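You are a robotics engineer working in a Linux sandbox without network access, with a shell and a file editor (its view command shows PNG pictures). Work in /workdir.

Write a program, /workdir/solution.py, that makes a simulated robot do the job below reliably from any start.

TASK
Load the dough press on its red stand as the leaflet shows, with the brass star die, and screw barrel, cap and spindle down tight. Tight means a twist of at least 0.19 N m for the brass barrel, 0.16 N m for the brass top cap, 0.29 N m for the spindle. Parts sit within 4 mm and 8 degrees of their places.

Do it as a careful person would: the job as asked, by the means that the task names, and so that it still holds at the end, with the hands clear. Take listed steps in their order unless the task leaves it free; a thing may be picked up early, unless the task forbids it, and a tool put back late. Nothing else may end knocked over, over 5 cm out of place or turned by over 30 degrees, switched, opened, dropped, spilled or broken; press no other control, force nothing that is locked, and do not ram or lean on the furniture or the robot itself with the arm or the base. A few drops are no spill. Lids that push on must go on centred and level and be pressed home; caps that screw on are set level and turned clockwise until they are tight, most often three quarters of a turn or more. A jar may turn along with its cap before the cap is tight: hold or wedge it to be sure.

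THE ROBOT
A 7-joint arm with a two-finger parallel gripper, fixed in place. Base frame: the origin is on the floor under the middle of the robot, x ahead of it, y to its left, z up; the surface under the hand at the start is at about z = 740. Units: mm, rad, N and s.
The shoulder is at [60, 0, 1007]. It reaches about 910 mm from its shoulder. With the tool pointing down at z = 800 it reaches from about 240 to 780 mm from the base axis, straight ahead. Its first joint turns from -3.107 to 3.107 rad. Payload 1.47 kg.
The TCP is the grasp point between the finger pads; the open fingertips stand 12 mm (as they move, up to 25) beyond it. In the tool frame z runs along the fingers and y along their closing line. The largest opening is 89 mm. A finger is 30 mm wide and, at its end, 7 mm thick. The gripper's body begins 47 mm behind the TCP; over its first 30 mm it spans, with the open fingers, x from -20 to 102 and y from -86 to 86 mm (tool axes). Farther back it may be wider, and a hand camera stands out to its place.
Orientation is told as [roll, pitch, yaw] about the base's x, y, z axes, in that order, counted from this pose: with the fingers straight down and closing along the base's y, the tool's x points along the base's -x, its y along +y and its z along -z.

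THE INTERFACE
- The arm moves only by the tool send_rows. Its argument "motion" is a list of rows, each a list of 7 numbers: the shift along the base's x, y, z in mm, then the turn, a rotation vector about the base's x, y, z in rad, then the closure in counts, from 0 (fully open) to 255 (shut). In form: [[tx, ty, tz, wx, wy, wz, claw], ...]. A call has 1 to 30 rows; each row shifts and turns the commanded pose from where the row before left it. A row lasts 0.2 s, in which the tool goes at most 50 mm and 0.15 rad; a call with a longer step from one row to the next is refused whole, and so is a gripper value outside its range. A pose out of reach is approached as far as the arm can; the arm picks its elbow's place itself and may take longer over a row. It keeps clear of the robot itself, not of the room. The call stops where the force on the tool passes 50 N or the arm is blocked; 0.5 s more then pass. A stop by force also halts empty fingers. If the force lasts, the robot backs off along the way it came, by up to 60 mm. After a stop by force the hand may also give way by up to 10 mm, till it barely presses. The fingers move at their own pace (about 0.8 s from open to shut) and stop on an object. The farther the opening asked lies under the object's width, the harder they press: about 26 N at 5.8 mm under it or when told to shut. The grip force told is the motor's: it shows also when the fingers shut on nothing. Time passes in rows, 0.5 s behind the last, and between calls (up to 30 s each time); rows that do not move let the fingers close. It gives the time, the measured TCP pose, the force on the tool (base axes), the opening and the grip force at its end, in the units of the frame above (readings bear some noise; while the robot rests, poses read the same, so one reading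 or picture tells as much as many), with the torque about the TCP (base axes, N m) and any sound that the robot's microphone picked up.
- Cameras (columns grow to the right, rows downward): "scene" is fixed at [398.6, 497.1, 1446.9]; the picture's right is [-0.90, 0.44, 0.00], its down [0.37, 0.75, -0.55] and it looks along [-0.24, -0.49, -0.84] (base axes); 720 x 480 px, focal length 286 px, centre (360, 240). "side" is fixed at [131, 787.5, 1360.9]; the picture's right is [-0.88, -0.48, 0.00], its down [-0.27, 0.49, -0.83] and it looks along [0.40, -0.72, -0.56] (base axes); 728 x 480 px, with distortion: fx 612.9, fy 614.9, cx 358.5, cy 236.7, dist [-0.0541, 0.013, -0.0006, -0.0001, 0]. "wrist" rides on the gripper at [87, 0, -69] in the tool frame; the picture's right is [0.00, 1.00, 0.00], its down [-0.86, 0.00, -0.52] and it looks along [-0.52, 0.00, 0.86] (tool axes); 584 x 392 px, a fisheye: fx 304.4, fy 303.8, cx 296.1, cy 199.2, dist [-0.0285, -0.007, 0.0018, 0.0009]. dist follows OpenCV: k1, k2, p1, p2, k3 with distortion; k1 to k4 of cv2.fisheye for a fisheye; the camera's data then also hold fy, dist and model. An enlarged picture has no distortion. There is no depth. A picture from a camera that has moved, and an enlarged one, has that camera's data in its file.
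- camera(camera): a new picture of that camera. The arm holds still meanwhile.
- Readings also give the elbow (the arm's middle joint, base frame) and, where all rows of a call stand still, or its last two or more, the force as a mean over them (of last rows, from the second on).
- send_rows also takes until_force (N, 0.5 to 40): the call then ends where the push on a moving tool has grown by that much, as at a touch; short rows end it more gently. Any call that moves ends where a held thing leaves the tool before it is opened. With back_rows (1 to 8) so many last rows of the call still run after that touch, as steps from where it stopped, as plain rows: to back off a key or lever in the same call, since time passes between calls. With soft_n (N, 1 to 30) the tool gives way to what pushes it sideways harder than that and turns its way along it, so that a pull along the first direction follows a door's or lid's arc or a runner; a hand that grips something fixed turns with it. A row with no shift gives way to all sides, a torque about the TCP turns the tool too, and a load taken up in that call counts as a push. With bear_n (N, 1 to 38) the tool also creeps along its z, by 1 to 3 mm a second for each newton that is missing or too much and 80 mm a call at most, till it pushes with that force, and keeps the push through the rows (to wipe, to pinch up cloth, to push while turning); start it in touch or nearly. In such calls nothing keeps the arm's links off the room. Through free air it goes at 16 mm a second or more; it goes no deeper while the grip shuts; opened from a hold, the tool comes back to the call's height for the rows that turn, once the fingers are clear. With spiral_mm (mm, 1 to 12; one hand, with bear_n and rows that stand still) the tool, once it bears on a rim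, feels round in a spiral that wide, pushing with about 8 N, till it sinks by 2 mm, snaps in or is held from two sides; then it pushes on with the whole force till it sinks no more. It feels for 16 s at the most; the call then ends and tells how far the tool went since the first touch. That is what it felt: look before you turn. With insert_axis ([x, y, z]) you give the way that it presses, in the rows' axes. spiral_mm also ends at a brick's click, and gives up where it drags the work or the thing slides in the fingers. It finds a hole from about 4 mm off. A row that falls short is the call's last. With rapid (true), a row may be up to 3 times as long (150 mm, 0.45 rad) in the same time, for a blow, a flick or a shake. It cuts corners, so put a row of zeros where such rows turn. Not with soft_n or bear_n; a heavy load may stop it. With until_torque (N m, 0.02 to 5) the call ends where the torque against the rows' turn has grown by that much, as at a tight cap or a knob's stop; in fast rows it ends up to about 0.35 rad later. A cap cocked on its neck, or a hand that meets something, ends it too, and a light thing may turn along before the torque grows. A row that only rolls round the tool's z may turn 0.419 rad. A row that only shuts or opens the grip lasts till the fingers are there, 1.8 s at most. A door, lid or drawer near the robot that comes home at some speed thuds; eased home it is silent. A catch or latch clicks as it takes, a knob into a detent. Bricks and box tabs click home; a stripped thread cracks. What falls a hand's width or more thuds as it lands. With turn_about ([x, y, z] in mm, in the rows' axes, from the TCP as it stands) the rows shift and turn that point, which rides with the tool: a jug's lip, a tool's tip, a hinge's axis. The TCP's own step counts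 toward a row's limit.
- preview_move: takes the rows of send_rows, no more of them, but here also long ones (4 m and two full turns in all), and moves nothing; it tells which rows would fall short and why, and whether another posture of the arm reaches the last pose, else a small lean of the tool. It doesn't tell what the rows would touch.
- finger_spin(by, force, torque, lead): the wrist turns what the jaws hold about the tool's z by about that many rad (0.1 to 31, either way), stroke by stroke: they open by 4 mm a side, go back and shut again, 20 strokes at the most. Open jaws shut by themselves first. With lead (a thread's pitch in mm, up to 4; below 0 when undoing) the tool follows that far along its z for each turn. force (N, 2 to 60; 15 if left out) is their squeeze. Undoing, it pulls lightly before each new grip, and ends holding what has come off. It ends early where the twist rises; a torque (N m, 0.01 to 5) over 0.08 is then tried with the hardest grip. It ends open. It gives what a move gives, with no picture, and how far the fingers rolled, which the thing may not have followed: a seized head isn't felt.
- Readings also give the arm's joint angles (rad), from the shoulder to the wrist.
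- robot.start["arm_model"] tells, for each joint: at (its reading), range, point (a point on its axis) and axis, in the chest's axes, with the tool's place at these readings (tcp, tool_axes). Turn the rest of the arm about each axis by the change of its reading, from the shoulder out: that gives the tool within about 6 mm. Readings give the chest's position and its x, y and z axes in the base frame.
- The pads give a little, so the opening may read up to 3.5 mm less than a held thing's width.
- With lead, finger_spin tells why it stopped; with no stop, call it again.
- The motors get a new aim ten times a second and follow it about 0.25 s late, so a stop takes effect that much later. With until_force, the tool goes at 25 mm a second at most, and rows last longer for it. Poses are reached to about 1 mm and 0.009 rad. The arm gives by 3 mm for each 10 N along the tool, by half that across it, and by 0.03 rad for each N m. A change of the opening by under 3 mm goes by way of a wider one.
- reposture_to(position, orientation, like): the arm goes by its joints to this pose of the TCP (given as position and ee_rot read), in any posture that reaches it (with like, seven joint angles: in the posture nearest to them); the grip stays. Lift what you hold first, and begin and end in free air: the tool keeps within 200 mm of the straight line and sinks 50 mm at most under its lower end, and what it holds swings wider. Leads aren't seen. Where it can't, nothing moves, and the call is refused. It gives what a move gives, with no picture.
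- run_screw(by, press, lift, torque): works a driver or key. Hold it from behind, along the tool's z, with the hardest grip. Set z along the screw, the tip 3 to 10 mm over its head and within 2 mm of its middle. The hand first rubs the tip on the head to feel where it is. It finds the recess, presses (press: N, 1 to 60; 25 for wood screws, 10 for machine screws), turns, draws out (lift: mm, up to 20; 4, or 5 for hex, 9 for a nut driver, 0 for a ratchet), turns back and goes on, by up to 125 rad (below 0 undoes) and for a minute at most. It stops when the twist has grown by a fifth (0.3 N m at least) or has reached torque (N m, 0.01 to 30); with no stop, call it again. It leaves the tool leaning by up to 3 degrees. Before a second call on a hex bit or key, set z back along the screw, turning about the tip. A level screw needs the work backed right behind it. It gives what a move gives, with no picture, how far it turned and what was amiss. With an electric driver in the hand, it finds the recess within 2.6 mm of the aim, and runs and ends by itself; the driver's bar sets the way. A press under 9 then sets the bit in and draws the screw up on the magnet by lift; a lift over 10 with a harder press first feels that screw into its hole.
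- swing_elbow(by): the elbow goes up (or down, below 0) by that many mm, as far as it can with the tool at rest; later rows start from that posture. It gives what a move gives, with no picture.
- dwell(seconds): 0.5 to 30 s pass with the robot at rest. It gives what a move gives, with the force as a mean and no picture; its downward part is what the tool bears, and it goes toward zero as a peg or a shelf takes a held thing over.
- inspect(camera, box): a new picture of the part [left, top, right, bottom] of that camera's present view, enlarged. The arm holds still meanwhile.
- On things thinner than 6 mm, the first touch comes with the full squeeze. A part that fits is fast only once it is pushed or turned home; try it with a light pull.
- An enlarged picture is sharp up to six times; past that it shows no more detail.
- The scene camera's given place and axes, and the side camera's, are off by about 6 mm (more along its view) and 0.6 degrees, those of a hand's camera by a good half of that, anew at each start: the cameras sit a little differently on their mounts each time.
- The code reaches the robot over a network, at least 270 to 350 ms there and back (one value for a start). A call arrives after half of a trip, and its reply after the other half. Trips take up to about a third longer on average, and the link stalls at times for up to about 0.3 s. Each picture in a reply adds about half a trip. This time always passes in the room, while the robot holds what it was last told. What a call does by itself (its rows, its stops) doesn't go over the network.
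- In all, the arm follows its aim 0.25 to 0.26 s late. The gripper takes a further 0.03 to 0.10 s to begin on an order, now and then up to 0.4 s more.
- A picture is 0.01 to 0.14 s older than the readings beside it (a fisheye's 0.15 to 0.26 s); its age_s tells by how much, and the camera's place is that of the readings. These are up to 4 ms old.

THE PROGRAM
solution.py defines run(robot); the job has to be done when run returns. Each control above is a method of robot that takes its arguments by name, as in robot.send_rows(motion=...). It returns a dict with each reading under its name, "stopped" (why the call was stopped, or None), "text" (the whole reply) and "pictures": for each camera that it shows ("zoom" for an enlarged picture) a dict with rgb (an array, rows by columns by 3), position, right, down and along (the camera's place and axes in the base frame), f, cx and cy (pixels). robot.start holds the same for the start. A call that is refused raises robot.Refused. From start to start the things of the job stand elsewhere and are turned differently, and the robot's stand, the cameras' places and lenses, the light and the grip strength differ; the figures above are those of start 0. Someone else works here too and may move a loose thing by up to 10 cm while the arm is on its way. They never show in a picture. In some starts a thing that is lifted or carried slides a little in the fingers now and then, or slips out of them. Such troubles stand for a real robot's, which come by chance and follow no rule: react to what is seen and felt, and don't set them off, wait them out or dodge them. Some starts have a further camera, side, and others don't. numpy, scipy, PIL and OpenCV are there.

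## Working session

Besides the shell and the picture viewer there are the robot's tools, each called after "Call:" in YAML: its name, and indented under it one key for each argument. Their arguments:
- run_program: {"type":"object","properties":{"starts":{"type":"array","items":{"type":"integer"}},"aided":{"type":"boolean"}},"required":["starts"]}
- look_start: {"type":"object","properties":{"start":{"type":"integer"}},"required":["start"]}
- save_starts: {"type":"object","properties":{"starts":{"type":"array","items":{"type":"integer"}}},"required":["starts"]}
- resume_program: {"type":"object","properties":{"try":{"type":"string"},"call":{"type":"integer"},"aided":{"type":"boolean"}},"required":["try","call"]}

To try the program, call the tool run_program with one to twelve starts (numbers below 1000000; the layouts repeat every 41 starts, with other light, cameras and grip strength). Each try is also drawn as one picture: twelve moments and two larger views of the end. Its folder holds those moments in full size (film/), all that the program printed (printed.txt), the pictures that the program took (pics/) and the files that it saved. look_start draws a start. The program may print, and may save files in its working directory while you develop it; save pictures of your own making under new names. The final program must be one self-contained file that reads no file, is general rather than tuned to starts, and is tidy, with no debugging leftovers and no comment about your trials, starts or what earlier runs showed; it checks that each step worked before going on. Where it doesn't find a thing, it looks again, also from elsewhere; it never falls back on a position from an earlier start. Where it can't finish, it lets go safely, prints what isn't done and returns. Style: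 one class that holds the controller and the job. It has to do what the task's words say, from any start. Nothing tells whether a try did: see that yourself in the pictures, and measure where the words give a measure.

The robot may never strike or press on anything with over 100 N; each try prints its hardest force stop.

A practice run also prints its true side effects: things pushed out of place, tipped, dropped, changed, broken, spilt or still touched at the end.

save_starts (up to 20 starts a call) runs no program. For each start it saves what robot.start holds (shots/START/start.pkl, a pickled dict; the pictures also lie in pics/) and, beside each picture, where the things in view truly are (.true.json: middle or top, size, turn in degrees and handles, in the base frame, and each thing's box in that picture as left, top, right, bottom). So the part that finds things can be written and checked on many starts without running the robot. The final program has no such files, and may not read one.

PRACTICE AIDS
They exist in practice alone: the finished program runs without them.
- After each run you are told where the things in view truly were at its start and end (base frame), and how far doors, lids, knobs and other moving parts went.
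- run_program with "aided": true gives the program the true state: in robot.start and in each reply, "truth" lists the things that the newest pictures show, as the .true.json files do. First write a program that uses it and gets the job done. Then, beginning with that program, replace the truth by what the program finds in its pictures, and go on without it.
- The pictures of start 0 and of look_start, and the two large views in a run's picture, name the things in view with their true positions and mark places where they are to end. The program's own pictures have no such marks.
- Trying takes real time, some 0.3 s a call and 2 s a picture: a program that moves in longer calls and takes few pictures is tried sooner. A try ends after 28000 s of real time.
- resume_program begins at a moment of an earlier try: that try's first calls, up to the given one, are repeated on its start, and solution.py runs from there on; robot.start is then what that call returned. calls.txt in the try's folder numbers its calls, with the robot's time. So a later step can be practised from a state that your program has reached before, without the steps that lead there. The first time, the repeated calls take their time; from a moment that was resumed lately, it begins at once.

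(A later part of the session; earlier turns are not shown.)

```bash
cd /workdir && cat src/g_job.py
```

```text
# ---------------------------------------------------------------- the job

class Mishap(Exception):
    """Something didn't work out, and may be tried again."""


class Failure(Exception):
    """The job can't go on."""


class DoughPressJob:
    def __init__(self, robot):
        self.robot, self.state = robot, robot.start
        self.claw = 0.0
        self.mount = np.zeros(6)
        self.stand = self.post = self.wood = self.rough = self.bare = self.hold = None
        self.loose, self.loaded, self.tried, self.awkward = {}, {}, [], []
        self.die_in_doubt = False
        self.drop = None; self.rng = np.random.default_rng(SEED + int(abs(robot.start['wrist_force'][0] * 1000 + robot.start['position'][0] * 10 + robot.start['pictures']['scene']['position'][0] * 10)))  #DEV
        self.terrain = self.around = Terrain(SHOULDER)

    # ------------------------------------------------------------ moving

    @property
    def tool(self):
        axes = Rotation.from_euler("xyz", self.state["ee_rot"]).as_matrix() @ TOOL_DOWN
        return Pose(np.array(self.state["position"], float), axes)

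    @property
    def roll(self):
        return self.state["joint angles"][6]

    @property
    def holding(self):
        return self.hold is not None and abs(self.state["opening"] + 1 - self.hold.width) < 4

    def check_hold(self):
        if self.hold and not self.holding:
            raise Mishap(f"the {self.hold.shape.name} slipped out")

    def send(self, rows, **options):
        """Runs the rows with the present grip, and tells why they were stopped, if they were."""
        for first in range(0, len(rows), 30):
            motion = [[*map(float, row), self.claw] for row in rows[first:first + 30]]
            if self.drop is not None and len(rows) > 8:  #DEV
                for k, row in enumerate(motion):  #DEV
                    if first + k >= self.drop * (len(rows) - 3): row[6] = self.claw = 255 * (1 - (self.hold.width + 12) / FULL_OPENING)  #DEV
            self.state = self.robot.send_rows(motion=motion, **options)
            if self.state.get('sound'): log('SOUND', self.state['sound'], self.state['t'])  #DEV
            if self.state["stopped"] and (not options or 'left' in self.state['stopped'] or 'blocked' in self.state['stopped']): log('STOP', self.state['stopped'], self.state['t'], self.state['position'], self.state['wrist_force'])  #DEV
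            if self.state["stopped"]:
                return self.state["stopped"]
        return None

    def follow(self, poses, step=40.0, rest=2, **options):
        rows, last = [], self.tool
        for pose in poses:
            shift, spin = pose.p - last.p, turn_vector(pose.R @ last.R.T)
            pieces = max(1, int(np.ceil(max(norm(shift) / step, norm(spin) / 0.145))))
            rows += [np.r_[shift, spin] / pieces] * pieces
            last = pose
        return self.send(rows + [np.zeros(6)] * rest, **options)

    def shift(self, by, step=20.0, **options):
        return self.follow([drawn_in(self.tool.shifted(by))], step, **options)

    def settle(self, goal):
        """Makes up for what the arm is off, by less each time, as each move ends with some scatter."""
        self.follow([goal], 10)
        for share in (1 / 2, 1 / 3):
            miss = np.r_[goal.p - self.tool.p, turn_vector(goal.R @ self.tool.R.T)]
            self.send([share * miss] + [np.zeros(6)] * 2)

    def feel(self, by, step, force):
        """Shifts the tool from where it was told to be till it meets something, and tells whether it did."""
        pieces = max(1, int(np.ceil(norm(by) / step)))
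        return bool(self.send([np.r_[by / pieces, 0, 0, 0]] * pieces + [np.zeros(6)] * 2, until_force=force))

    def overhang(self, tool):
        """How far the hand would stand out past the ends of the work area, towards the furniture there."""
        if self.stand is None:
            return np.zeros(3)
        beside = self.stand.local(tool.at(hand_skin(FULL_OPENING)))[:, 1]
        return self.stand.R[:, 1] * (max(beside.max() - SIDE_ROOM, 0) + min(beside.min() + SIDE_ROOM, 0))

    def travel(self, goal):
        """Goes to the goal by the lowest way that clears everything, even if the load slides to the fingertips."""
        self.straighten_arm()
        body, load, room = hand_skin(round(self.state["opening"])), self.hold, 10
        if load:
            body, room = np.vstack([body, load.held.at(load.shape.skin)]), min(load.standoff, 55)
        path = [pose.shifted(-self.overhang(pose)) for pose in sweep(self.tool, goal, 30 if load else 45, self.roll)]
        for _ in range(3 if norm(goal.p - self.tool.p) > 12 or len(path) > 2 else 0):
            needs = [max(room - self.terrain.gap(pose.at(body), 16), -arm_gap(self.terrain, pose),
                         TABLE + 50 - pose.at(body)[:, 2].min(), 0) for pose in path]
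            path = [drawn_in(pose.shifted(UP * need)) for pose, need in zip(path, ndimage.maximum_filter1d(needs, 3))]
        stop = self.follow([*path, goal], 30 if load else 48)
        self.drop = None  #DEV
        self.check_hold()
        if stop or norm(self.tool.p - goal.p) > 10:
            raise Mishap(f"the arm didn't get there ({stop or 'out of reach'})")

    def straighten_arm(self):
        """Brings the elbow back up if it has wandered to one side."""
        side = np.cross(UP, heading(azimuth(self.tool.along(-247))))
        if abs((self.state["elbow"] - SHOULDER) @ side) > 90:
            log('elbow', self.state['elbow'], np.array(self.state['joint angles']), end=' -> ')  #DEV
            if abs(self.state["joint angles"][2]) > 1.4 and not self.hold:
                self.raise_elbow(azimuth((self.stand or self.tool).p))
            else:
                self.state = self.robot.swing_elbow(by=300)
            log(self.state['elbow'], np.array(self.state['joint angles']), self.state['stopped'], np.array(posture(self.tool)))  #DEV

    def grip(self, opening):
        self.claw = float(np.clip(255 * (1 - opening / FULL_OPENING), 0, 255))
        self.send([np.zeros(6)])

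    def raise_elbow(self, bearing):
        """Lifts the hand, swings it over the table to this bearing and there takes the elbow-up posture."""
        self.shift(UP * max(1110 - self.tool.p[2], 0), 45)
        angle, away = bearing - azimuth(self.tool.p), norm((self.tool.p - SHOULDER)[:2])
        self.follow([self.tool.turned(UP * part, SHOULDER) for part in np.linspace(0, angle, int(12 * abs(angle)) + 2)])
        place = SHOULDER * [1, 1, 0] + np.clip(away, 300, 450) * heading(bearing) + UP * 1110
        angles = Rotation.from_matrix(rolled_axes(place, -1.57) @ TOOL_DOWN).as_euler("xyz")
        try:
            self.state = self.robot.reposture_to(position=place.tolist(), orientation=angles.tolist(),
                                                 like=[bearing, -0.1, 0.0, 1.8, 0.0, 1.4, -1.57])
        except self.robot.Refused:
            log('MISHAP reposture refused')  #DEV
            self.state = self.robot.swing_elbow(by=300)

    # ------------------------------------------------------------ seeing

    def zoom(self, point, radius, blur=1.2):
        """An enlarged picture of the hand camera round this point."""
        camera = self.tool @ CAMERA
        lens = Lens({**self.robot.start["pictures"]["wrist"], "position": camera.p,
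                     **dict(zip(("right", "down", "along"), camera.R.T))}, self.mount)
        middle, half = lens.project(point), max(radius * lens.scale(point), 25)
        if not lens.shows(middle):
            raise Mishap("the camera doesn't point at the work")
        box = np.r_[np.maximum(middle - half, 0), np.minimum(middle + half, lens.size)]
        reply = self.robot.inspect(camera="wrist", box=[int(edge) for edge in box])
        self.truth = {t['name']: t for t in reply.get('truth', [])}  #DEV
        self.pic = reply["pictures"]["zoom"]  #DEV
        return View(reply["pictures"]["zoom"], self.mount, blur)

    def views(self, point, radius, stations, floor, blur=1.2):
        """Pictures of the point from those stations (roll, distance, slant, lean) that the arm reaches."""
        views = []
        for roll, distance, slant, lean in stations:
            pose = viewing_pose(point, roll, distance, slant, floor, lean)
            if pose:
                self.travel(pose.shifted(-self.overhang(pose)))
                views.append(self.zoom(point, radius, blur))
        return views

    def close_views(self, point, radius, slant=0.45, twist=0.0):
        """Two near pictures of the point from different sides, taken from where little stands in the way."""
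        near = np.sign(self.roll) or 1
        floor = np.clip(self.terrain.height(ground_grid(point, 70, 5)).max() + 20, TABLE + 115, TABLE + 280)
        patch = ground_grid(point, radius / 2, radius / 6).reshape(-1, 3) + UP * point[2]

        def blocked(station):
            pose = viewing_pose(point, *station[:3], floor)
            return round(3 * self.around.hides(patch, pose.at(CAMERA.p)).mean()) if pose else 4

        rolls = ((1.4, -1.4), (2.1, -0.7), (0.7, -2.1), (0.7, -0.7), (2.1, -2.1), (2.1, 0.7), (-0.7, -2.1))
        pairs = [[(near * roll + twist, 190, slant, 0) for roll in pair] for pair in rolls]
        return self.views(point, radius, min(pairs, key=lambda pair: sum(map(blocked, pair))), floor)

    def hidden(self):
        """A test for the points that the fingers, as they stand now, or other things hide from an eye."""
        tool, fingers, terrain = self.tool, hand_boxes(self.state["opening"])[:3], self.around

        def test(points, eye):
            covered = terrain.hides(points, eye)
            if norm(eye - tool.at(CAMERA.p)) < 15:
                sight = points[:, None] + unit(eye - points)[:, None] * np.arange(0.0, 70.0, 3.0)[:, None]
                covered |= in_boxes(fingers, tool.local(sight), 1.0).any(1)
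            return covered
        return test

    @property
    def press(self):
        """What the press consists of so far, as (shape, pose)."""
        return [(NECK, self.stand), *self.loaded.items()]

    def on_axis(self, point, within):
        return norm((point - self.stand.p)[:2]) < within

    def map_terrain(self, shape=None):
        """Maps what is known to stand on the table: all of it, and what there is around this part."""
        clouds = [pose.at(other.skin) for other, pose in (self.loose | self.loaded).items() if other is not shape]
        if self.post:
            clouds.append(self.post.at(POST.skin(3.0)))
        own, foot = [], 120.0
        if shape in self.loose:
            own = [self.loose[shape].at(shape.skin)]
            foot = max(foot, self.stand.local(own[0])[:, 0].max() + 10)
        clouds += [self.stand.at(STAND_SKIN), self.stand.at(leaflet_slope(foot))]
        self.around = Terrain(self.stand.p).adding(*clouds)
        self.terrain = self.around.adding(*own)

    def find_stand(self):
        """Measures the stand where the first pictures show it or, failing that, where a look around does."""
        places = stand_candidates([View(picture, blur=0.5) for picture in self.robot.start["pictures"].values()])
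        self.raise_elbow(azimuth(places[0]) if places else 0.0)
        for bearing in (0.0, 0.6, 1.2, -0.6, -1.2, None):
            if places and self.measure_stand(places[0]):
                return True
            if bearing is not None:
                point = SHOULDER * [1, 1, 0] + 520 * heading(bearing) + UP * TABLE
                stations = [(roll, 480, 0.4, 0) for roll in (-1.57, 1.57)]
                places = stand_candidates(self.views(point, 300, stations, TABLE + 300, 0.8))
        return False

    def measure_stand(self, place):
        """Measures the stand's neck from all round, which also shows how the hand camera sits."""
        high = self.views(place, 110, [(roll, 380, 0.4, 0) for roll in (-1.57, 1.57)], TABLE + 300)
        found = stand_candidates(high)
        if not found:
            return False
        place = found[0]
        stations = [(2.5, 175, 0.55, 0), (1.2, 210, 0.3, 0.4), (0, 175, 0.55, 0),
                    (-1.2, 175, 0.55, 0.4), (-2.5, 200, 0.3, 0)]
        near = self.views(place + UP * NECK.height, 45, stations, TABLE + 140)
        fit = locate_neck(place, high + near, self.mount)
        log('neck', fit.pose.p, fit.support, self.mount)  #DEV
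        if len(near) < 3 or fit.support < 0.8:
            self.mount[:] = 0
            return False
        yaws = azimuth(place) + np.radians(np.arange(-90, 90))
        yaw = yaws[np.argmax(sum(plate_scores(view, fit.pose.p, yaws) for view in high))]
        self.stand = Pose(fit.pose.p, turn(UP * yaw))
        self.map_terrain()
        return True

    def search(self, shapes, tiles, twist=0.0):
        """Looks down on the tiles from both sides, notes where these parts lie, and gives the pictures."""
        views = []
        for roll, order in ((twist - 1.57, tiles), (twist + 1.57, tiles[::-1])):
            for tile in order:
                views += self.views(np.r_[tile[:2], TABLE + 12], 170, [(roll, 430, 0.37, 0)], TABLE + 290, 0.8)
        if self.wood is None:
            self.wood = wood_hue(views)
        known = [pose.at(shape.skin) for shape, pose in self.press]
        table = ground_grid(np.mean(tiles, axis=0), np.ptp(tiles, axis=0).max() / 2 + 260, 3)
        plate = ground_grid(self.stand.p, 60, 3)
        for shape in shapes:
            spots = [(place, floor) for grid, floor, most in ((table, TABLE, 8), (plate, PLATE_TOP, 1))
                     for place in colour_spots(shape, views, self.wood, grid, [floor], known)[:most]]
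            self.loose.pop(shape, None)
            if pose := best_sighting(shape, views, self.wood, spots):
                self.note(shape, pose)
                known.append(pose.at(shape.skin))
        return views

    def search_propped(self, shape, place):
        """Looks from all round for the part near this place, where it may lie on something or lean against it."""
        self.map_terrain(shape)
        stations = [(roll, 400, 0.4, 0) for roll in (-2.3, -0.8, 0.8, 2.3)]
        views = self.views(np.r_[place[:2], TABLE + 40], 150, stations, TABLE + 290, 0.8)
        things = [(other, pose) for other, pose in [*self.press, *self.loose.items()] if other is not shape]
        known = [pose.at(other.skin) for other, pose in things]
        spots = colour_spots(shape, views, self.wood, ground_grid(place, 150, 3), TABLE + np.arange(0, 110, 10), known)
        fit = identify_anyhow(shape, spots[:3], views, self.around.hides, things, self.wood, Fit(self.stand))
        log('propped', np.array(spots[:3]).tolist(), f'{fit.support:.2f}', self.err(shape, fit.pose))  #DEV
        if fit.support > 0.4:
            self.loose[shape] = fit.pose

    def note(self, shape, pose):
        self.loose[shape] = pose
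        if shape is SPINDLE and shape.in_post(pose):
            self.post = pose

    def survey(self, wide=False):
        """Looks for all parts that are still to be loaded, and where the table is bare. Tells whether it saw any."""
< truncated lines 279-483 >
...release.shifted(UP * clearance(place)))
                return release
        raise Mishap(f"the {self.hold.shape.name} keeps sliding in the fingers")

    def let_go(self):
        """Opens the fingers and draws them back till they are clear of the part."""
        hold, self.hold = self.hold, None
        self.loose[hold.shape] = self.tool @ hold.held
        self.grip(hold.width + 8)
        self.shift(-self.tool.axis * hold.standoff)
        self.map_terrain(hold.shape)

    def lower(self, release, beyond, short):
        """Lowers the held part till it rests, feeling round if it stops short. Gives how high it stays."""
        self.feel(-UP * (self.tool.p[2] - release.p[2] + beyond), 2, 5)
        log('set on', f'short {self.tool.p[2] - release.p[2]:.1f}', (self.tool @ self.hold.held).p - self.stand.p, bool(self.state['stopped']), self.state['wrist_force'], self.state['opening'])  #DEV
        if self.holding and self.tool.p[2] - release.p[2] > short:
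            self.send([np.zeros(6)] * 2, bear_n=5, spiral_mm=3, insert_axis=[0, 0, -1])
            log('spiral', f'short {self.tool.p[2] - release.p[2]:.1f}', (self.tool @ self.hold.held).p - self.stand.p, self.state['stopped'])  #DEV
        self.check_hold()
        return self.tool.p[2] - release.p[2]

    def set_down(self):
        """Sets the held part on a bare patch of the table, or the spindle into its post, upright if it can be."""
        shape = self.hold.shape
        spot = self.bare_spot(shape)
        for tilt in shape.stable:
            in_post = shape is SPINDLE and not tilt
            clearance = 65 if in_post else 25
            release = self.carry(lambda hold: self.rest_for(hold, spot, tilt), lambda place: clearance, exact=False)
            if release:
                log('set down', shape.name, tilt, f'lean {lean_of(release):.2f}', np.array(posture(release)), spot)  #DEV
                if self.lower(release, 4, 15 if in_post else np.inf) > 15 and in_post:
                    raise Mishap("the spindle doesn't go into its post")
                return self.let_go()
        raise Mishap(f"the {shape.name} can't be set down")

    def set_on(self, step):
        """Lowers the held part onto or into the press and lets it go, if that works with this hold."""
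        hover = self.around.height(self.stand.p, 26) + 14 + 0.2 * step.shape.height
        shape = step.shape  #DEV
        if self.drops and self.seat_for(step, self.hold): self.drops -= 1; self.drop = self.rng.uniform(0.4, 1.0); log('INJECT', shape.name, f'{self.drop:.2f}', self.state['t'])  #DEV
        for _ in range(3):
            release = self.carry(lambda hold: self.seat_for(step, hold), lambda place: hover - place.p[2])
            if release is None:
                return
            above = self.tool
            down = self.lower(release, 0, 5) < 5 if step.fall else self.lower(release, 4, 1.8) < 3
            if down and (step.shape is not SPINDLE or self.start_thread()):
                return self.let_go()
            if not self.lift(UP * (above.p[2] - self.tool.p[2])):
                return

    # ------------------------------------------------------------ screwing

    def twist(self, angle, rate=0.14, **options):
        """Turns the tool clockwise round the press's axis, and tells whether it was stopped."""
        pieces = int(np.ceil(angle / rate))
        return bool(self.send([np.r_[0, 0, 0, -UP * angle / pieces]] * pieces + [np.zeros(6)] * 3, **options))

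    def steady_twist(self):
        """The twist that the resting hand bears, from several readings."""
        readings = []
        for _ in range(5):
            self.send([np.zeros(6)])
            readings.append(self.state["wrist_torque"][2])
        log(' steady', readings, end='')  #DEV
        return float(np.mean(readings))

    def start_thread(self):
        """Turns the held spindle into the cap, and tries with a light pull whether the thread has taken it."""
        pinch = (self.tool @ self.hold.held).along(self.hold.height)
        angle = free_turn(self.tool, pinch, 4.5)
        self.twist(max(angle, 0.3), bear_n=3, insert_axis=[0, 0, -1], turn_about=(pinch - self.tool.p).tolist())
        low = self.tool.p[2]
        for _ in range(6):
            self.send([np.r_[UP, 0, 0, 0]] * 2 + [np.zeros(6)] * 3)
            log('thread', angle, f'rise {self.tool.p[2] - low:.1f}', self.state['mean force'], (self.tool @ self.hold.held).p - self.stand.p, self.roll)  #DEV
            self.check_hold()
            if self.tool.p[2] > low + 2.5:
                return False
            if self.state["mean force"][2] < -3.5:
                break
        self.send([np.r_[-UP, 0, 0, 0]] * 2)
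        return True

    def roll_by(self, angle):
        pieces = int(abs(angle) / 0.4) + 1
        self.send([np.r_[0, 0, 0, self.tool.axis * angle / pieces]] * pieces + [np.zeros(6)] * 2)

    def draw_tight(self, step):
        """Turns on by small steps till the part bears a firm twist, or the pads slip at well over the one needed."""
        width, twists = self.state["opening"], [0.0]
        while self.roll < 2.5 and abs(self.state["opening"] - width) < 2:
            self.twist(0.03)
            twists.append(self.state["wrist_torque"][2])
            log(f'  {self.roll:.2f}:{twists[-1]:.2f}', self.state.get('sound', ''), end='')  #DEV
            if twists[-1] > FIRM_TWIST and self.steady_twist() > FIRM_TWIST - 0.03:
                log()  #DEV
                return True
        log()  #DEV
        return np.percentile(twists, 75) > 1.4 * step.torque

    def wind(self, step, width):
        """Screws the spindle down by its handle, half a turn at a time. Tells whether it got tight."""
        for _ in range(16):
            self.grip(0)
            first, held = self.roll, abs(self.state["opening"] - width) < 4
            tight = held and self.twist(max(2.1 - first, 0.1), rate=0.1, until_torque=0.16) and self.draw_tight(step)
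            self.grip(width + 10)
            if tight or not held:
                return tight
            self.send([np.r_[-UP * PITCH * (self.roll - first) / (2 * np.pi), 0, 0, 0]])
            self.roll_by(-np.pi)
        return False

    def spin(self, step, width):
        """Screws the barrel or the cap down. Tells whether it got tight."""
        for _ in range(4):
            self.state = self.robot.finger_spin(by=25, force=20, torque=0.8 * FIRM_TWIST, lead=PITCH)
            self.claw = 255 * (1 - self.state["opening"] / FULL_OPENING)
            log('spin', self.state['fingers rolled'], self.state['stopped'], self.state.get('sound', ''))  #DEV
            if "twist" in (self.state["stopped"] or ""):
                self.roll_by(1.4 - self.roll)
                self.grip(0)
                tight = self.draw_tight(step)
                self.grip(width + 10)
                if tight:
                    return True
        return False

    def tighten(self, step, pose):
        """Takes the part, which stands on the press in this pose, from above and screws it down."""
        hold = holds_of(step)[0]
        yaw = np.arctan2(pose.R[1, 0], pose.R[0, 0])
        turns = (0, np.pi) if step.shape is SPINDLE else np.arange(0, 6.2, 0.3)
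        places = [(0, Pose(np.r_[self.stand.p[:2], pose.p[2]], turn(UP * (yaw + more)))) for more in turns]
        tool = plan_release(hold, places, self.around, 3.0, -1.0)
        if tool is None:
            raise Mishap(f"the hand can't get over the {step.shape.name}")
        standoff = hold.standoff
        self.grip(hold.width + 12)
        self.travel(tool.shifted(UP * standoff))
        self.settle(tool.shifted(UP * standoff))
        screw = self.wind if step.shape is SPINDLE else self.spin
        tight = not self.feel(-UP * standoff, 4, 4) and screw(step, hold.width)
        self.shift(UP * standoff)
        return tight

    # ------------------------------------------------------------ the steps

    def on_press(self, step):
        """The part's pose, if the pictures show it standing upright on the press's axis."""
        shape = step.shape
        self.map_terrain(shape)
        home = upright(self.stand.along(step.home))
        guesses = [home.turned(UP * yaw, home.p) for yaw in (np.arange(0, np.pi, 0.1) if shape is SPINDLE else [0])]
        for twist in (0.0, -0.8):
            views = self.close_views(home.along(shape.height), shape.radius + 16, 0.25 if step.fall else 0.45, twist)
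            if len(views) < 2:
                continue
            hidden = self.hidden()
            rises = range(-4, round(step.seat - step.home) + 6)
            fits = [fit_outline(shape, guess, views, hidden=hidden)
                    for guess in search_outline(shape, guesses, views, 3, rises, 2, hidden)]
            fit = max(fits, key=lambda fit: fit.support)
            share = colour_share(shape, fit.pose, views, self.wood, hidden)
            off = fit.pose.at(shape.middle) - home.at(shape.middle)
            if step.torque: log('TRUTH', {k: (v['centre'], v.get('turn'), v.get('yaw')) for k, v in self.truth.items() if k in [s.shape.name for s in STEPS]})  #DEV
            log('on press', shape.name, off, f'tilt {np.degrees(fit.pose.tilt):.1f} sup {fit.support:.2f} col {share:.2f}', self.err(shape, fit.pose))  #DEV
            if (fit.support > (0.5 if share > 0.4 else 0.75) and fit.pose.tilt < (0.2 if step.fall else 0.07)
                    and norm(off[:2]) < (4.5 if step.fall else 2.5) and -4.5 < off[2] < step.seat - step.home + 3.5):
                self.loose[shape] = fit.pose
                return fit.pose
        return None

    def die_is_in(self):
        """Whether a look straight down the barrel shows the die, and not the red stand under it."""
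        face = self.loaded[DIE].along(DIE.height)
        views = self.views(face, 30, [(0, 210, 0, 0)], TABLE + 185)
        patch = ground_grid(face, 10, 1) + UP * face[2]
        for view in views: log('die check', f'red {sample(redness(view), view.project(patch)).mean():.2f}', f'gold {sample(colour_map(view, "gold", self.wood), view.project(patch)).mean():.2f}', np.median(sample(hue_of(view.tone), view.project(patch)), axis=(0, 1)), self.wood, np.median(sample(view.rgb, view.project(patch)), axis=(0, 1))); keep('die', pic=self.pic, face=face, mount=self.mount.copy(), wood=self.wood)  #DEV
        return all(sample(redness(view), view.project(patch)).mean() < 0.5 for view in views)

    def advance(self, step):
        """Does the next thing that this part needs, and tells whether it is now loaded."""
        shape = step.shape
        if self.holding:
            self.set_down()
        near = shape in self.loose and self.on_axis(self.loose[shape].at(shape.middle), 25)
        pose = near and self.on_press(step)
        if pose and shape is BARREL:
            self.die_in_doubt = not self.die_is_in()
        if not pose or self.die_in_doubt:
            views = self.locate(shape)
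            if self.die_in_doubt and not self.on_axis(self.loose[shape].at(shape.middle), 90):
                self.die_in_doubt = False
                self.loose[DIE] = self.loaded.pop(DIE)
                self.load(STEPS[0])
            else:
                self.pick(step, views)
                if not self.die_in_doubt:
                    self.set_on(step)
            return False
        if not step.torque:
            return True
        if not self.tighten(step, pose):
            raise Mishap(f"the {shape.name} didn't get tight")
        pose = self.on_press(step)
        if pose is None or pose.p[2] > self.stand.p[2] + step.home + 3.5:
            raise Mishap(f"the {shape.name} isn't screwed home")
        return True

    def persist(self, action, tries):
        """Repeats the action, clearing up after each mishap, till it reports success. Tells whether it did."""
        for _ in range(tries):
            try:
                if action():
                    return True
            except (Mishap, self.robot.Refused) as mishap:
                print(f"Trying again: {mishap}.")
                log('MISHAP', mishap, self.state['t'])  #DEV
                self.recover()
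        return False

    def load(self, step):
        shape = step.shape
        self.tried, self.awkward = [], []
        self.drops = int(shape.name in DROP); DROP[:] = [n for n in DROP if n != shape.name]  #DEV
        if not self.persist(lambda: self.advance(step), 50):
            raise Failure(f"the {shape.name} couldn't be loaded")
        log('LOADED', shape.name, self.state['t'], f'cpu {time.process_time():.0f} wall {time.time() - T0:.0f}')  #DEV
        self.loaded[shape] = self.loose.pop(shape)

    def recover(self):
        """Draws the hand back and, if the part has left it, notes where that part has likely come down."""
        if self.hold and not self.holding:
            shape = self.hold.shape
            place = (self.tool @ self.hold.held).at(shape.mark)
            self.loose[shape] = shape.resting(place, self.around.height(place), np.eye(3))
            self.die_in_doubt |= shape is BARREL and self.on_axis(place, 120)
            self.hold = None
            self.grip(max(self.state["opening"] + 12, 40))
        self.shift(-self.tool.axis * 40)

    def stand_clear(self):
        """Puts down whatever the hand still holds, and lifts the hand off the work."""
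        if self.holding:
            try:
                self.set_down()
            except Mishap:
                self.feel(UP * (TABLE - self.tool.p[2]), 4, 4)
                self.let_go()
        self.shift(UP * max(TABLE + 260 - self.tool.p[2], 0), 45)

    def run(self):
        try:
            if not self.persist(self.find_stand, 2):
                raise Failure("the red stand wasn't found")
            self.persist(self.survey, 3)
            for step in STEPS:
                self.load(step)
            print("The press is loaded and screwed tight.")
        except (Failure, Mishap, self.robot.Refused) as trouble:
            left = ", ".join(step.shape.name for step in STEPS if step.shape not in self.loaded)
            print(f"Stopped, as {trouble}. Not done: {left}.")
        self.stand_clear()

    def err(self, shape, pose):  #DEV
        t = self.truth.get(shape.name)  #DEV
        pts = pose.at(shape.skin)  #DEV
        return f"[{' '.join(f'{v:.1f}' for v in pose.at(shape.middle) - t['centre'])} t{np.degrees(pose.tilt):.0f}/{t['tilt']}]" if t else f'{pose.at(shape.middle).round()} t{np.degrees(pose.tilt):.0f}'  #DEV


import time; T0 = time.time(); LOG = open('log.txt', 'w')  #DEV
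KEPT = count()  #DEV
SEED, DROP = 0, []  #DEV
def keep(kind, **d):  #DEV
    import pickle; pickle.dump(d, open(f'{kind}_{next(KEPT):03}.pkl', 'wb'))  #DEV
def log(*a, **k):  #DEV
    print(*a, **k, file=LOG, flush=True)  #DEV


def run(robot):
    np.set_printoptions(suppress=True, precision=2, linewidth=200)  #DEV
    DoughPressJob(robot).run()
```

```bash
cd /workdir && sed -n 276,486p src/g_job.py
```

```text
    def survey(self, wide=False):
        """Looks for all parts that are still to be loaded, and where the table is bare. Tells whether it saw any."""
        if wide:
            tiles = [(x, y) for k, x in enumerate((-230, 0, 230)) for y in (380, 140, -100, -340)[::(-1) ** k]]
        else:
            tiles = [(x, y) for k, x in enumerate((-130, 130)) for y in (210, -40, -290)[::(-1) ** k]]
        shapes = [shape for shape in (DOUGH, BARREL, CAP, DIE, PISTON, SPINDLE) if shape not in self.loaded]
        views = self.search(shapes, [self.stand.at([x, y, 0]) for x, y in tiles], 0.7 * wide)
        grid = ground_grid(self.stand.p, Terrain.HALF * Terrain.CELL, Terrain.CELL)
        self.rough, self.bare = table_maps(views, grid, self.wood)
        keep('table', rough=self.rough.astype(np.float16), bare=self.bare, stand=(self.stand.p, self.stand.R), mount=self.mount.copy(), wood=self.wood, loose={s.name: (p.p, p.R) for s, p in self.loose.items()})  #DEV
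        return bool(self.loose)

    def examine(self, shape, twist=0.0):
        """Measures the part from near, where it was last seen. Gives those pictures, or None if it isn't there."""
        self.map_terrain(shape)
        last = self.loose[shape]
        place = last.at(shape.mark)
        views = self.close_views(last.at(shape.middle), shape.reach + 22, twist=twist)
        if len(views) < 2:
            return None
        hidden, lowest = self.hidden(), last.at(shape.skin)[:, 2].min()
        fit = identify(shape, place, views, TABLE if lowest < TABLE + 30 else lowest - 9, hidden, [last])
        share = colour_share(shape, fit.pose, views, self.wood, hidden)
        if lowest > TABLE + 30 or (fit.support < 0.5 < share):
            fit = identify_anyhow(shape, place + np.outer((-16, 0, 16), UP), views, hidden, self.press, self.wood, fit)
            share = colour_share(shape, fit.pose, views, self.wood, hidden)
        if fit.pose.tilt < SLIGHT_TILT:
            level = fit.pose.turned(swing(fit.pose.axis, UP), fit.pose.at(shape.middle))
            fit = fit_outline(shape, level, views, (1.2, 0.8, 0.5), level=True, hidden=hidden)
        log('examine', shape.name, self.err(shape, last), self.err(shape, fit.pose), f'sup {fit.support:.2f} col {share:.2f}')  #DEV
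        if fit.support < 0.5 or share < (0.35 if fit.support > 0.75 else 0.5):
            return None
        self.note(shape, fit.pose)
        self.map_terrain(shape)
        return views

    def locate(self, shape):
        """Measures the part, looking farther and farther afield if it isn't where it was."""
        last = self.loose.get(shape, self.stand).p
        for where, twist in {"there": 0, "nearby": -0.5, "table": 0, "propped": 0, "press": 0.3, "afar": 0.5}.items():
            if where == "nearby" and shape in self.loose:
                self.search([shape], [last])
            elif where == "propped":
                self.search_propped(shape, last)
            elif where == "press":
                self.loose[shape] = shape.resting(self.stand.p, self.around.height(self.stand.p, 26) - 12, np.eye(3))
            elif where in ("table", "afar"):
                self.survey(wide=where == "afar")
            if shape in self.loose and (views := self.examine(shape, twist)):
                return views
        raise Failure(f"the {shape.name} wasn't found")

    # ------------------------------------------------------------ picking and placing

    def seat_for(self, step, hold):
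        """A tool pose that sets the part on the press. The spindle must then be turned far before it is let go."""
        places = []
        if step.shape is SPINDLE and self.post and hold.pitch > 0.45:
            return None
        for yaw in YAWS:
            place = Pose(self.stand.along(step.seat), turn(UP * yaw))
            room = free_turn(place @ hold.held.inverse(), place.p, 4.5) if step.shape is SPINDLE else 4.5
            if room > 1.7:
                places.append((-room, place))
        return plan_release(hold, places, self.around, step.fall, self.roll if self.holding else 0.0)

    def bare_spot(self, shape):
        """A patch of bare table within easy reach, for setting a part down."""
        grid = ground_grid(self.stand.p, Terrain.HALF * Terrain.CELL, Terrain.CELL)
        room = ndimage.distance_transform_edt(self.bare & (self.around.height(grid) < TABLE + 2)) * Terrain.CELL
        cost = (np.abs(np.linalg.norm((grid - SHOULDER)[..., :2], axis=2) - 480)
                + 0.3 * np.linalg.norm((grid - self.stand.p)[..., :2], axis=2)
                + 8 * np.maximum(shape.reach + 40 - room, 0) + 2 * np.maximum(130 - room, 0))
        return grid[np.unravel_index(cost.argmin(), cost.shape)]

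    def rest_for(self, hold, spot, tilt):
        """A tool pose that sets the part down at this tilt.

        If it lies, its top should point half towards the robot, and not a way that has proved awkward there.
        """
        if hold.shape is SPINDLE and not tilt:
            poses = [Pose(self.post.p, turn(UP * yaw)) for yaw in YAWS if self.post]
        else:
            poses = [hold.shape.resting(spot, TABLE, turn(UP * yaw) @ turn([0, pitch, 0]))
                     for yaw, pitch in product(YAWS, {tilt, -tilt})]
        places = []
        for pose in poses:
            if lean_of(tool := pose @ hold.held.inverse()) < LEAN_LIMIT:
                awry = abs(pose.axis @ heading(azimuth(spot)) + 0.6) + sum(
                    max(pose.axis @ other.axis, 0) ** 16 for other in self.awkward if norm(other.p - pose.p) < 120)
                places.append((6 * awry + self.clutter(tool, hold.width), pose))
        return plan_release(hold, places, self.around, 0.0, 0.0)

    def clutter(self, tool, opening):
        """How likely the pictures make it that the fingertips meet a low edge, or the hand a low thing."""
        local = hand_skin(opening)
        points = tool.at(local)
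        cells = self.terrain.cells(points)
        tips, low = points[:, 2] < TABLE + 14, (points[:, 2] < TABLE + 45) & (local[:, 2] < -30)
        return 3 * self.rough[cells][tips].sum() / max(tips.sum(), 1) + 0.03 * (low & ~self.bare[cells]).sum()

    def grasp_risk(self, tool, opening):
        """What speaks against this grasp: clutter and failed tries like it. Two of these or an overhang rule it out."""
        failed = sum(abs(other.R[:, 1] @ tool.R[:, 1]) ** 8 for other in self.tried
                     if norm(other.p - tool.p) < 20 and angle_between(other.axis, tool.axis) < 0.3)
        return self.clutter(tool, opening) + (3 * failed if failed < 1.3 and not self.overhang(tool).any() else np.inf)

    def choose_grasp(self, step):
        """The best grasp that lets the part go straight onto the press or, failing that, be set down better."""
        shape, pose = step.shape, self.loose[step.shape]
        if shape is PISTON and self.on_axis(pose.along(6), 8) and 0.7 < pose.tilt < 2.4:
            # Jammed on edge in the barrel's mouth, it swivels square as the pads close on its faces.
            pose = pose.turned(swing(pose.axis, pose.axis * [1, 1, 0]), pose.along(6))
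        on_stand = self.on_axis(pose.at(shape.middle), 60)
        around = self.around if on_stand else self.around.adding(ground_under(shape, pose))
        spot = self.bare_spot(shape)
        for tilt in (None, *shape.stable):
            onward = cache(lambda hold: self.seat_for(step, hold) if tilt is None else self.rest_for(hold, spot, tilt))
            if grasp := plan_grasp(step, pose, tilt or 0.0, around, self.grasp_risk, onward):
                if tilt:
                    self.awkward.append(pose)
                hold, tool, opening = grasp  #DEV
                log('grasp', f'hold {hold.cost:.2f} lean {lean_of(tool):.2f} open {opening} via {tilt} crowd {crowding(around, tool.at(hand_skin(opening)))} risk {self.grasp_risk(tool, opening):.2f}', np.array(posture(tool)))  #DEV
                return grasp
        self.tried.clear()
        raise Mishap(f"the fingers can't get at the {shape.name}")

    def pick(self, step, views):
        shape = step.shape
        hold, tool, opening = self.choose_grasp(step)
        seen = self.loose[shape]
        self.tried.append(tool)
        self.grip(opening)
        self.travel(tool.shifted(-tool.axis * hold.standoff))
        view, hidden = self.zoom(seen.at(shape.middle), shape.reach + 10), self.hidden()
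        check = fit_outline(shape, seen, [view], (2.5, 1.5, 0.8), level=True, hidden=hidden)
        fit = fit_outline(shape, seen, views + [view], (1.5, 0.8, 0.5), level=True, hidden=hidden)
        log('pregrasp', self.err(shape, check.pose), f'{check.support:.2f}', self.err(shape, fit.pose), f'{fit.support:.2f}')  #DEV
        if check.support < 0.4 or norm((check.pose.p - seen.p)[:2]) > 3.5:
            raise Mishap(f"the {shape.name} isn't where it was")
        tool = tool.shifted(fit.pose.p - seen.p)
        self.settle(tool.shifted(-tool.axis * hold.standoff))
        if self.feel(tool.axis * hold.standoff, 4, 4) and (tool.p - self.tool.p) @ tool.axis > 1.2 + lean_of(tool):
            log('met', tool.p - self.tool.p, self.state['wrist_force'])  #DEV
            raise Mishap(f"the fingers met something beside the {shape.name}")
        self.grip(0)
        self.hold = replace(hold, held=hold.held.shifted(self.tool.local(tool.p) * [1, 0, 1]))
        log('gripped', self.state['opening'], self.tool.p - tool.p, self.state['wrist_force'], np.array(self.state['joint angles']))  #DEV
        if not self.holding:
            raise Mishap(f"the fingers didn't close on the {shape.name} as they should")
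        self.terrain = self.around
        self.work_free(shape, seen)
        if not self.lift(seen.axis * 50 if shape is SPINDLE and shape.in_post(seen) else UP * 15):
            raise Mishap(f"the {shape.name} didn't come up")
        self.tried.pop()

    def work_free(self, shape, pose):
        """Unscrews the held part if it is the barrel on the neck, or draws it out if it lies under the plate."""
        points = self.stand.local(pose.at(shape.skin))
        if shape is BARREL and self.on_axis(pose.p, 3) and self.hold.pitch < SLIGHT_TILT:
            self.send([np.r_[UP, 0, 0, 0]] * 2 + [np.r_[0.1 * UP, 0.14 * UP]] * 15, until_force=20)
            log('UNDO', self.state['stopped'], self.state['position'], self.state['wrist_force'])  #DEV
        elif ((np.abs(points[:, :2]) < PLATE).all(1) & (points[:, 2] < -25)).any():
            side = np.sign(points[:, 0].mean())
            self.feel(self.stand.R @ [side * (PLATE[0] + 8 - (side * points[:, 0]).min()), 0, 6], 5, 8)

    def lift(self, by):
        """Lifts the held part gently and tells whether it came up. If it is caught, it is let go where it is."""
        start = self.tool.p
        for _ in range(3):
            if not self.feel(start + by - self.tool.p, 5, 14):
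                return True
            log('lift stop', self.state['stopped'][:60], self.tool.p - start, self.state['wrist_force'], self.state['opening'])  #DEV
            self.check_hold()
        self.feel(start - self.tool.p, 2, 14)
        self.let_go()
        return False

    def measure_held(self):
        """Sees how the part sits in the fingers. Gives how far its foot is from where it was thought to be, or None."""
        tool, shape = self.tool, self.hold.shape
        thought = tool @ self.hold.held
        view = self.zoom(thought.at(shape.middle), shape.reach + 18)
        fit = fit_held(shape, thought, self.hold.height, tool, view, self.hidden())
        keep('held', shape=shape.name, thought=(thought.p, thought.R), height=self.hold.height, tool=(tool.p, tool.R), pic=self.pic, mount=self.mount.copy(), opening=self.state['opening'], truth=self.truth.get(shape.name))  #DEV
        log('->', tool.inverse().R @ (fit.pose.along(self.hold.height) - thought.along(self.hold.height)), f'{np.degrees(angle_between(fit.pose.axis, thought.axis)):.1f}', self.err(shape, fit.pose))  #DEV
        if fit.support < 0.4:
            return None
        seen = Pose(fit.pose.p, turn(swing(thought.axis, fit.pose.axis)) @ thought.R)
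        self.hold = replace(self.hold, held=tool.inverse() @ seen)
        return norm(seen.p - thought.p)

    def carry(self, plan, clearance, exact=True):
        """Brings the part over the place that plan gives for the present hold, and gives the pose for letting go."""
        for _ in range(4):
            release = plan(self.hold)
            if release is None:
                return None
            place = release @ self.hold.held
            self.travel(release.shifted(UP * clearance(place)))
            moved = self.measure_held()
            if moved is None and exact:
                raise Mishap(f"the {self.hold.shape.name} can't be made out in the fingers")
            if moved is None or (moved < 3 and plan(self.hold)):
                release = place @ self.hold.held.inverse()
                self.settle(release.shifted(UP * clearance(place)))
                return release
        raise Mishap(f"the {self.hold.shape.name} keeps sliding in the fingers")
```

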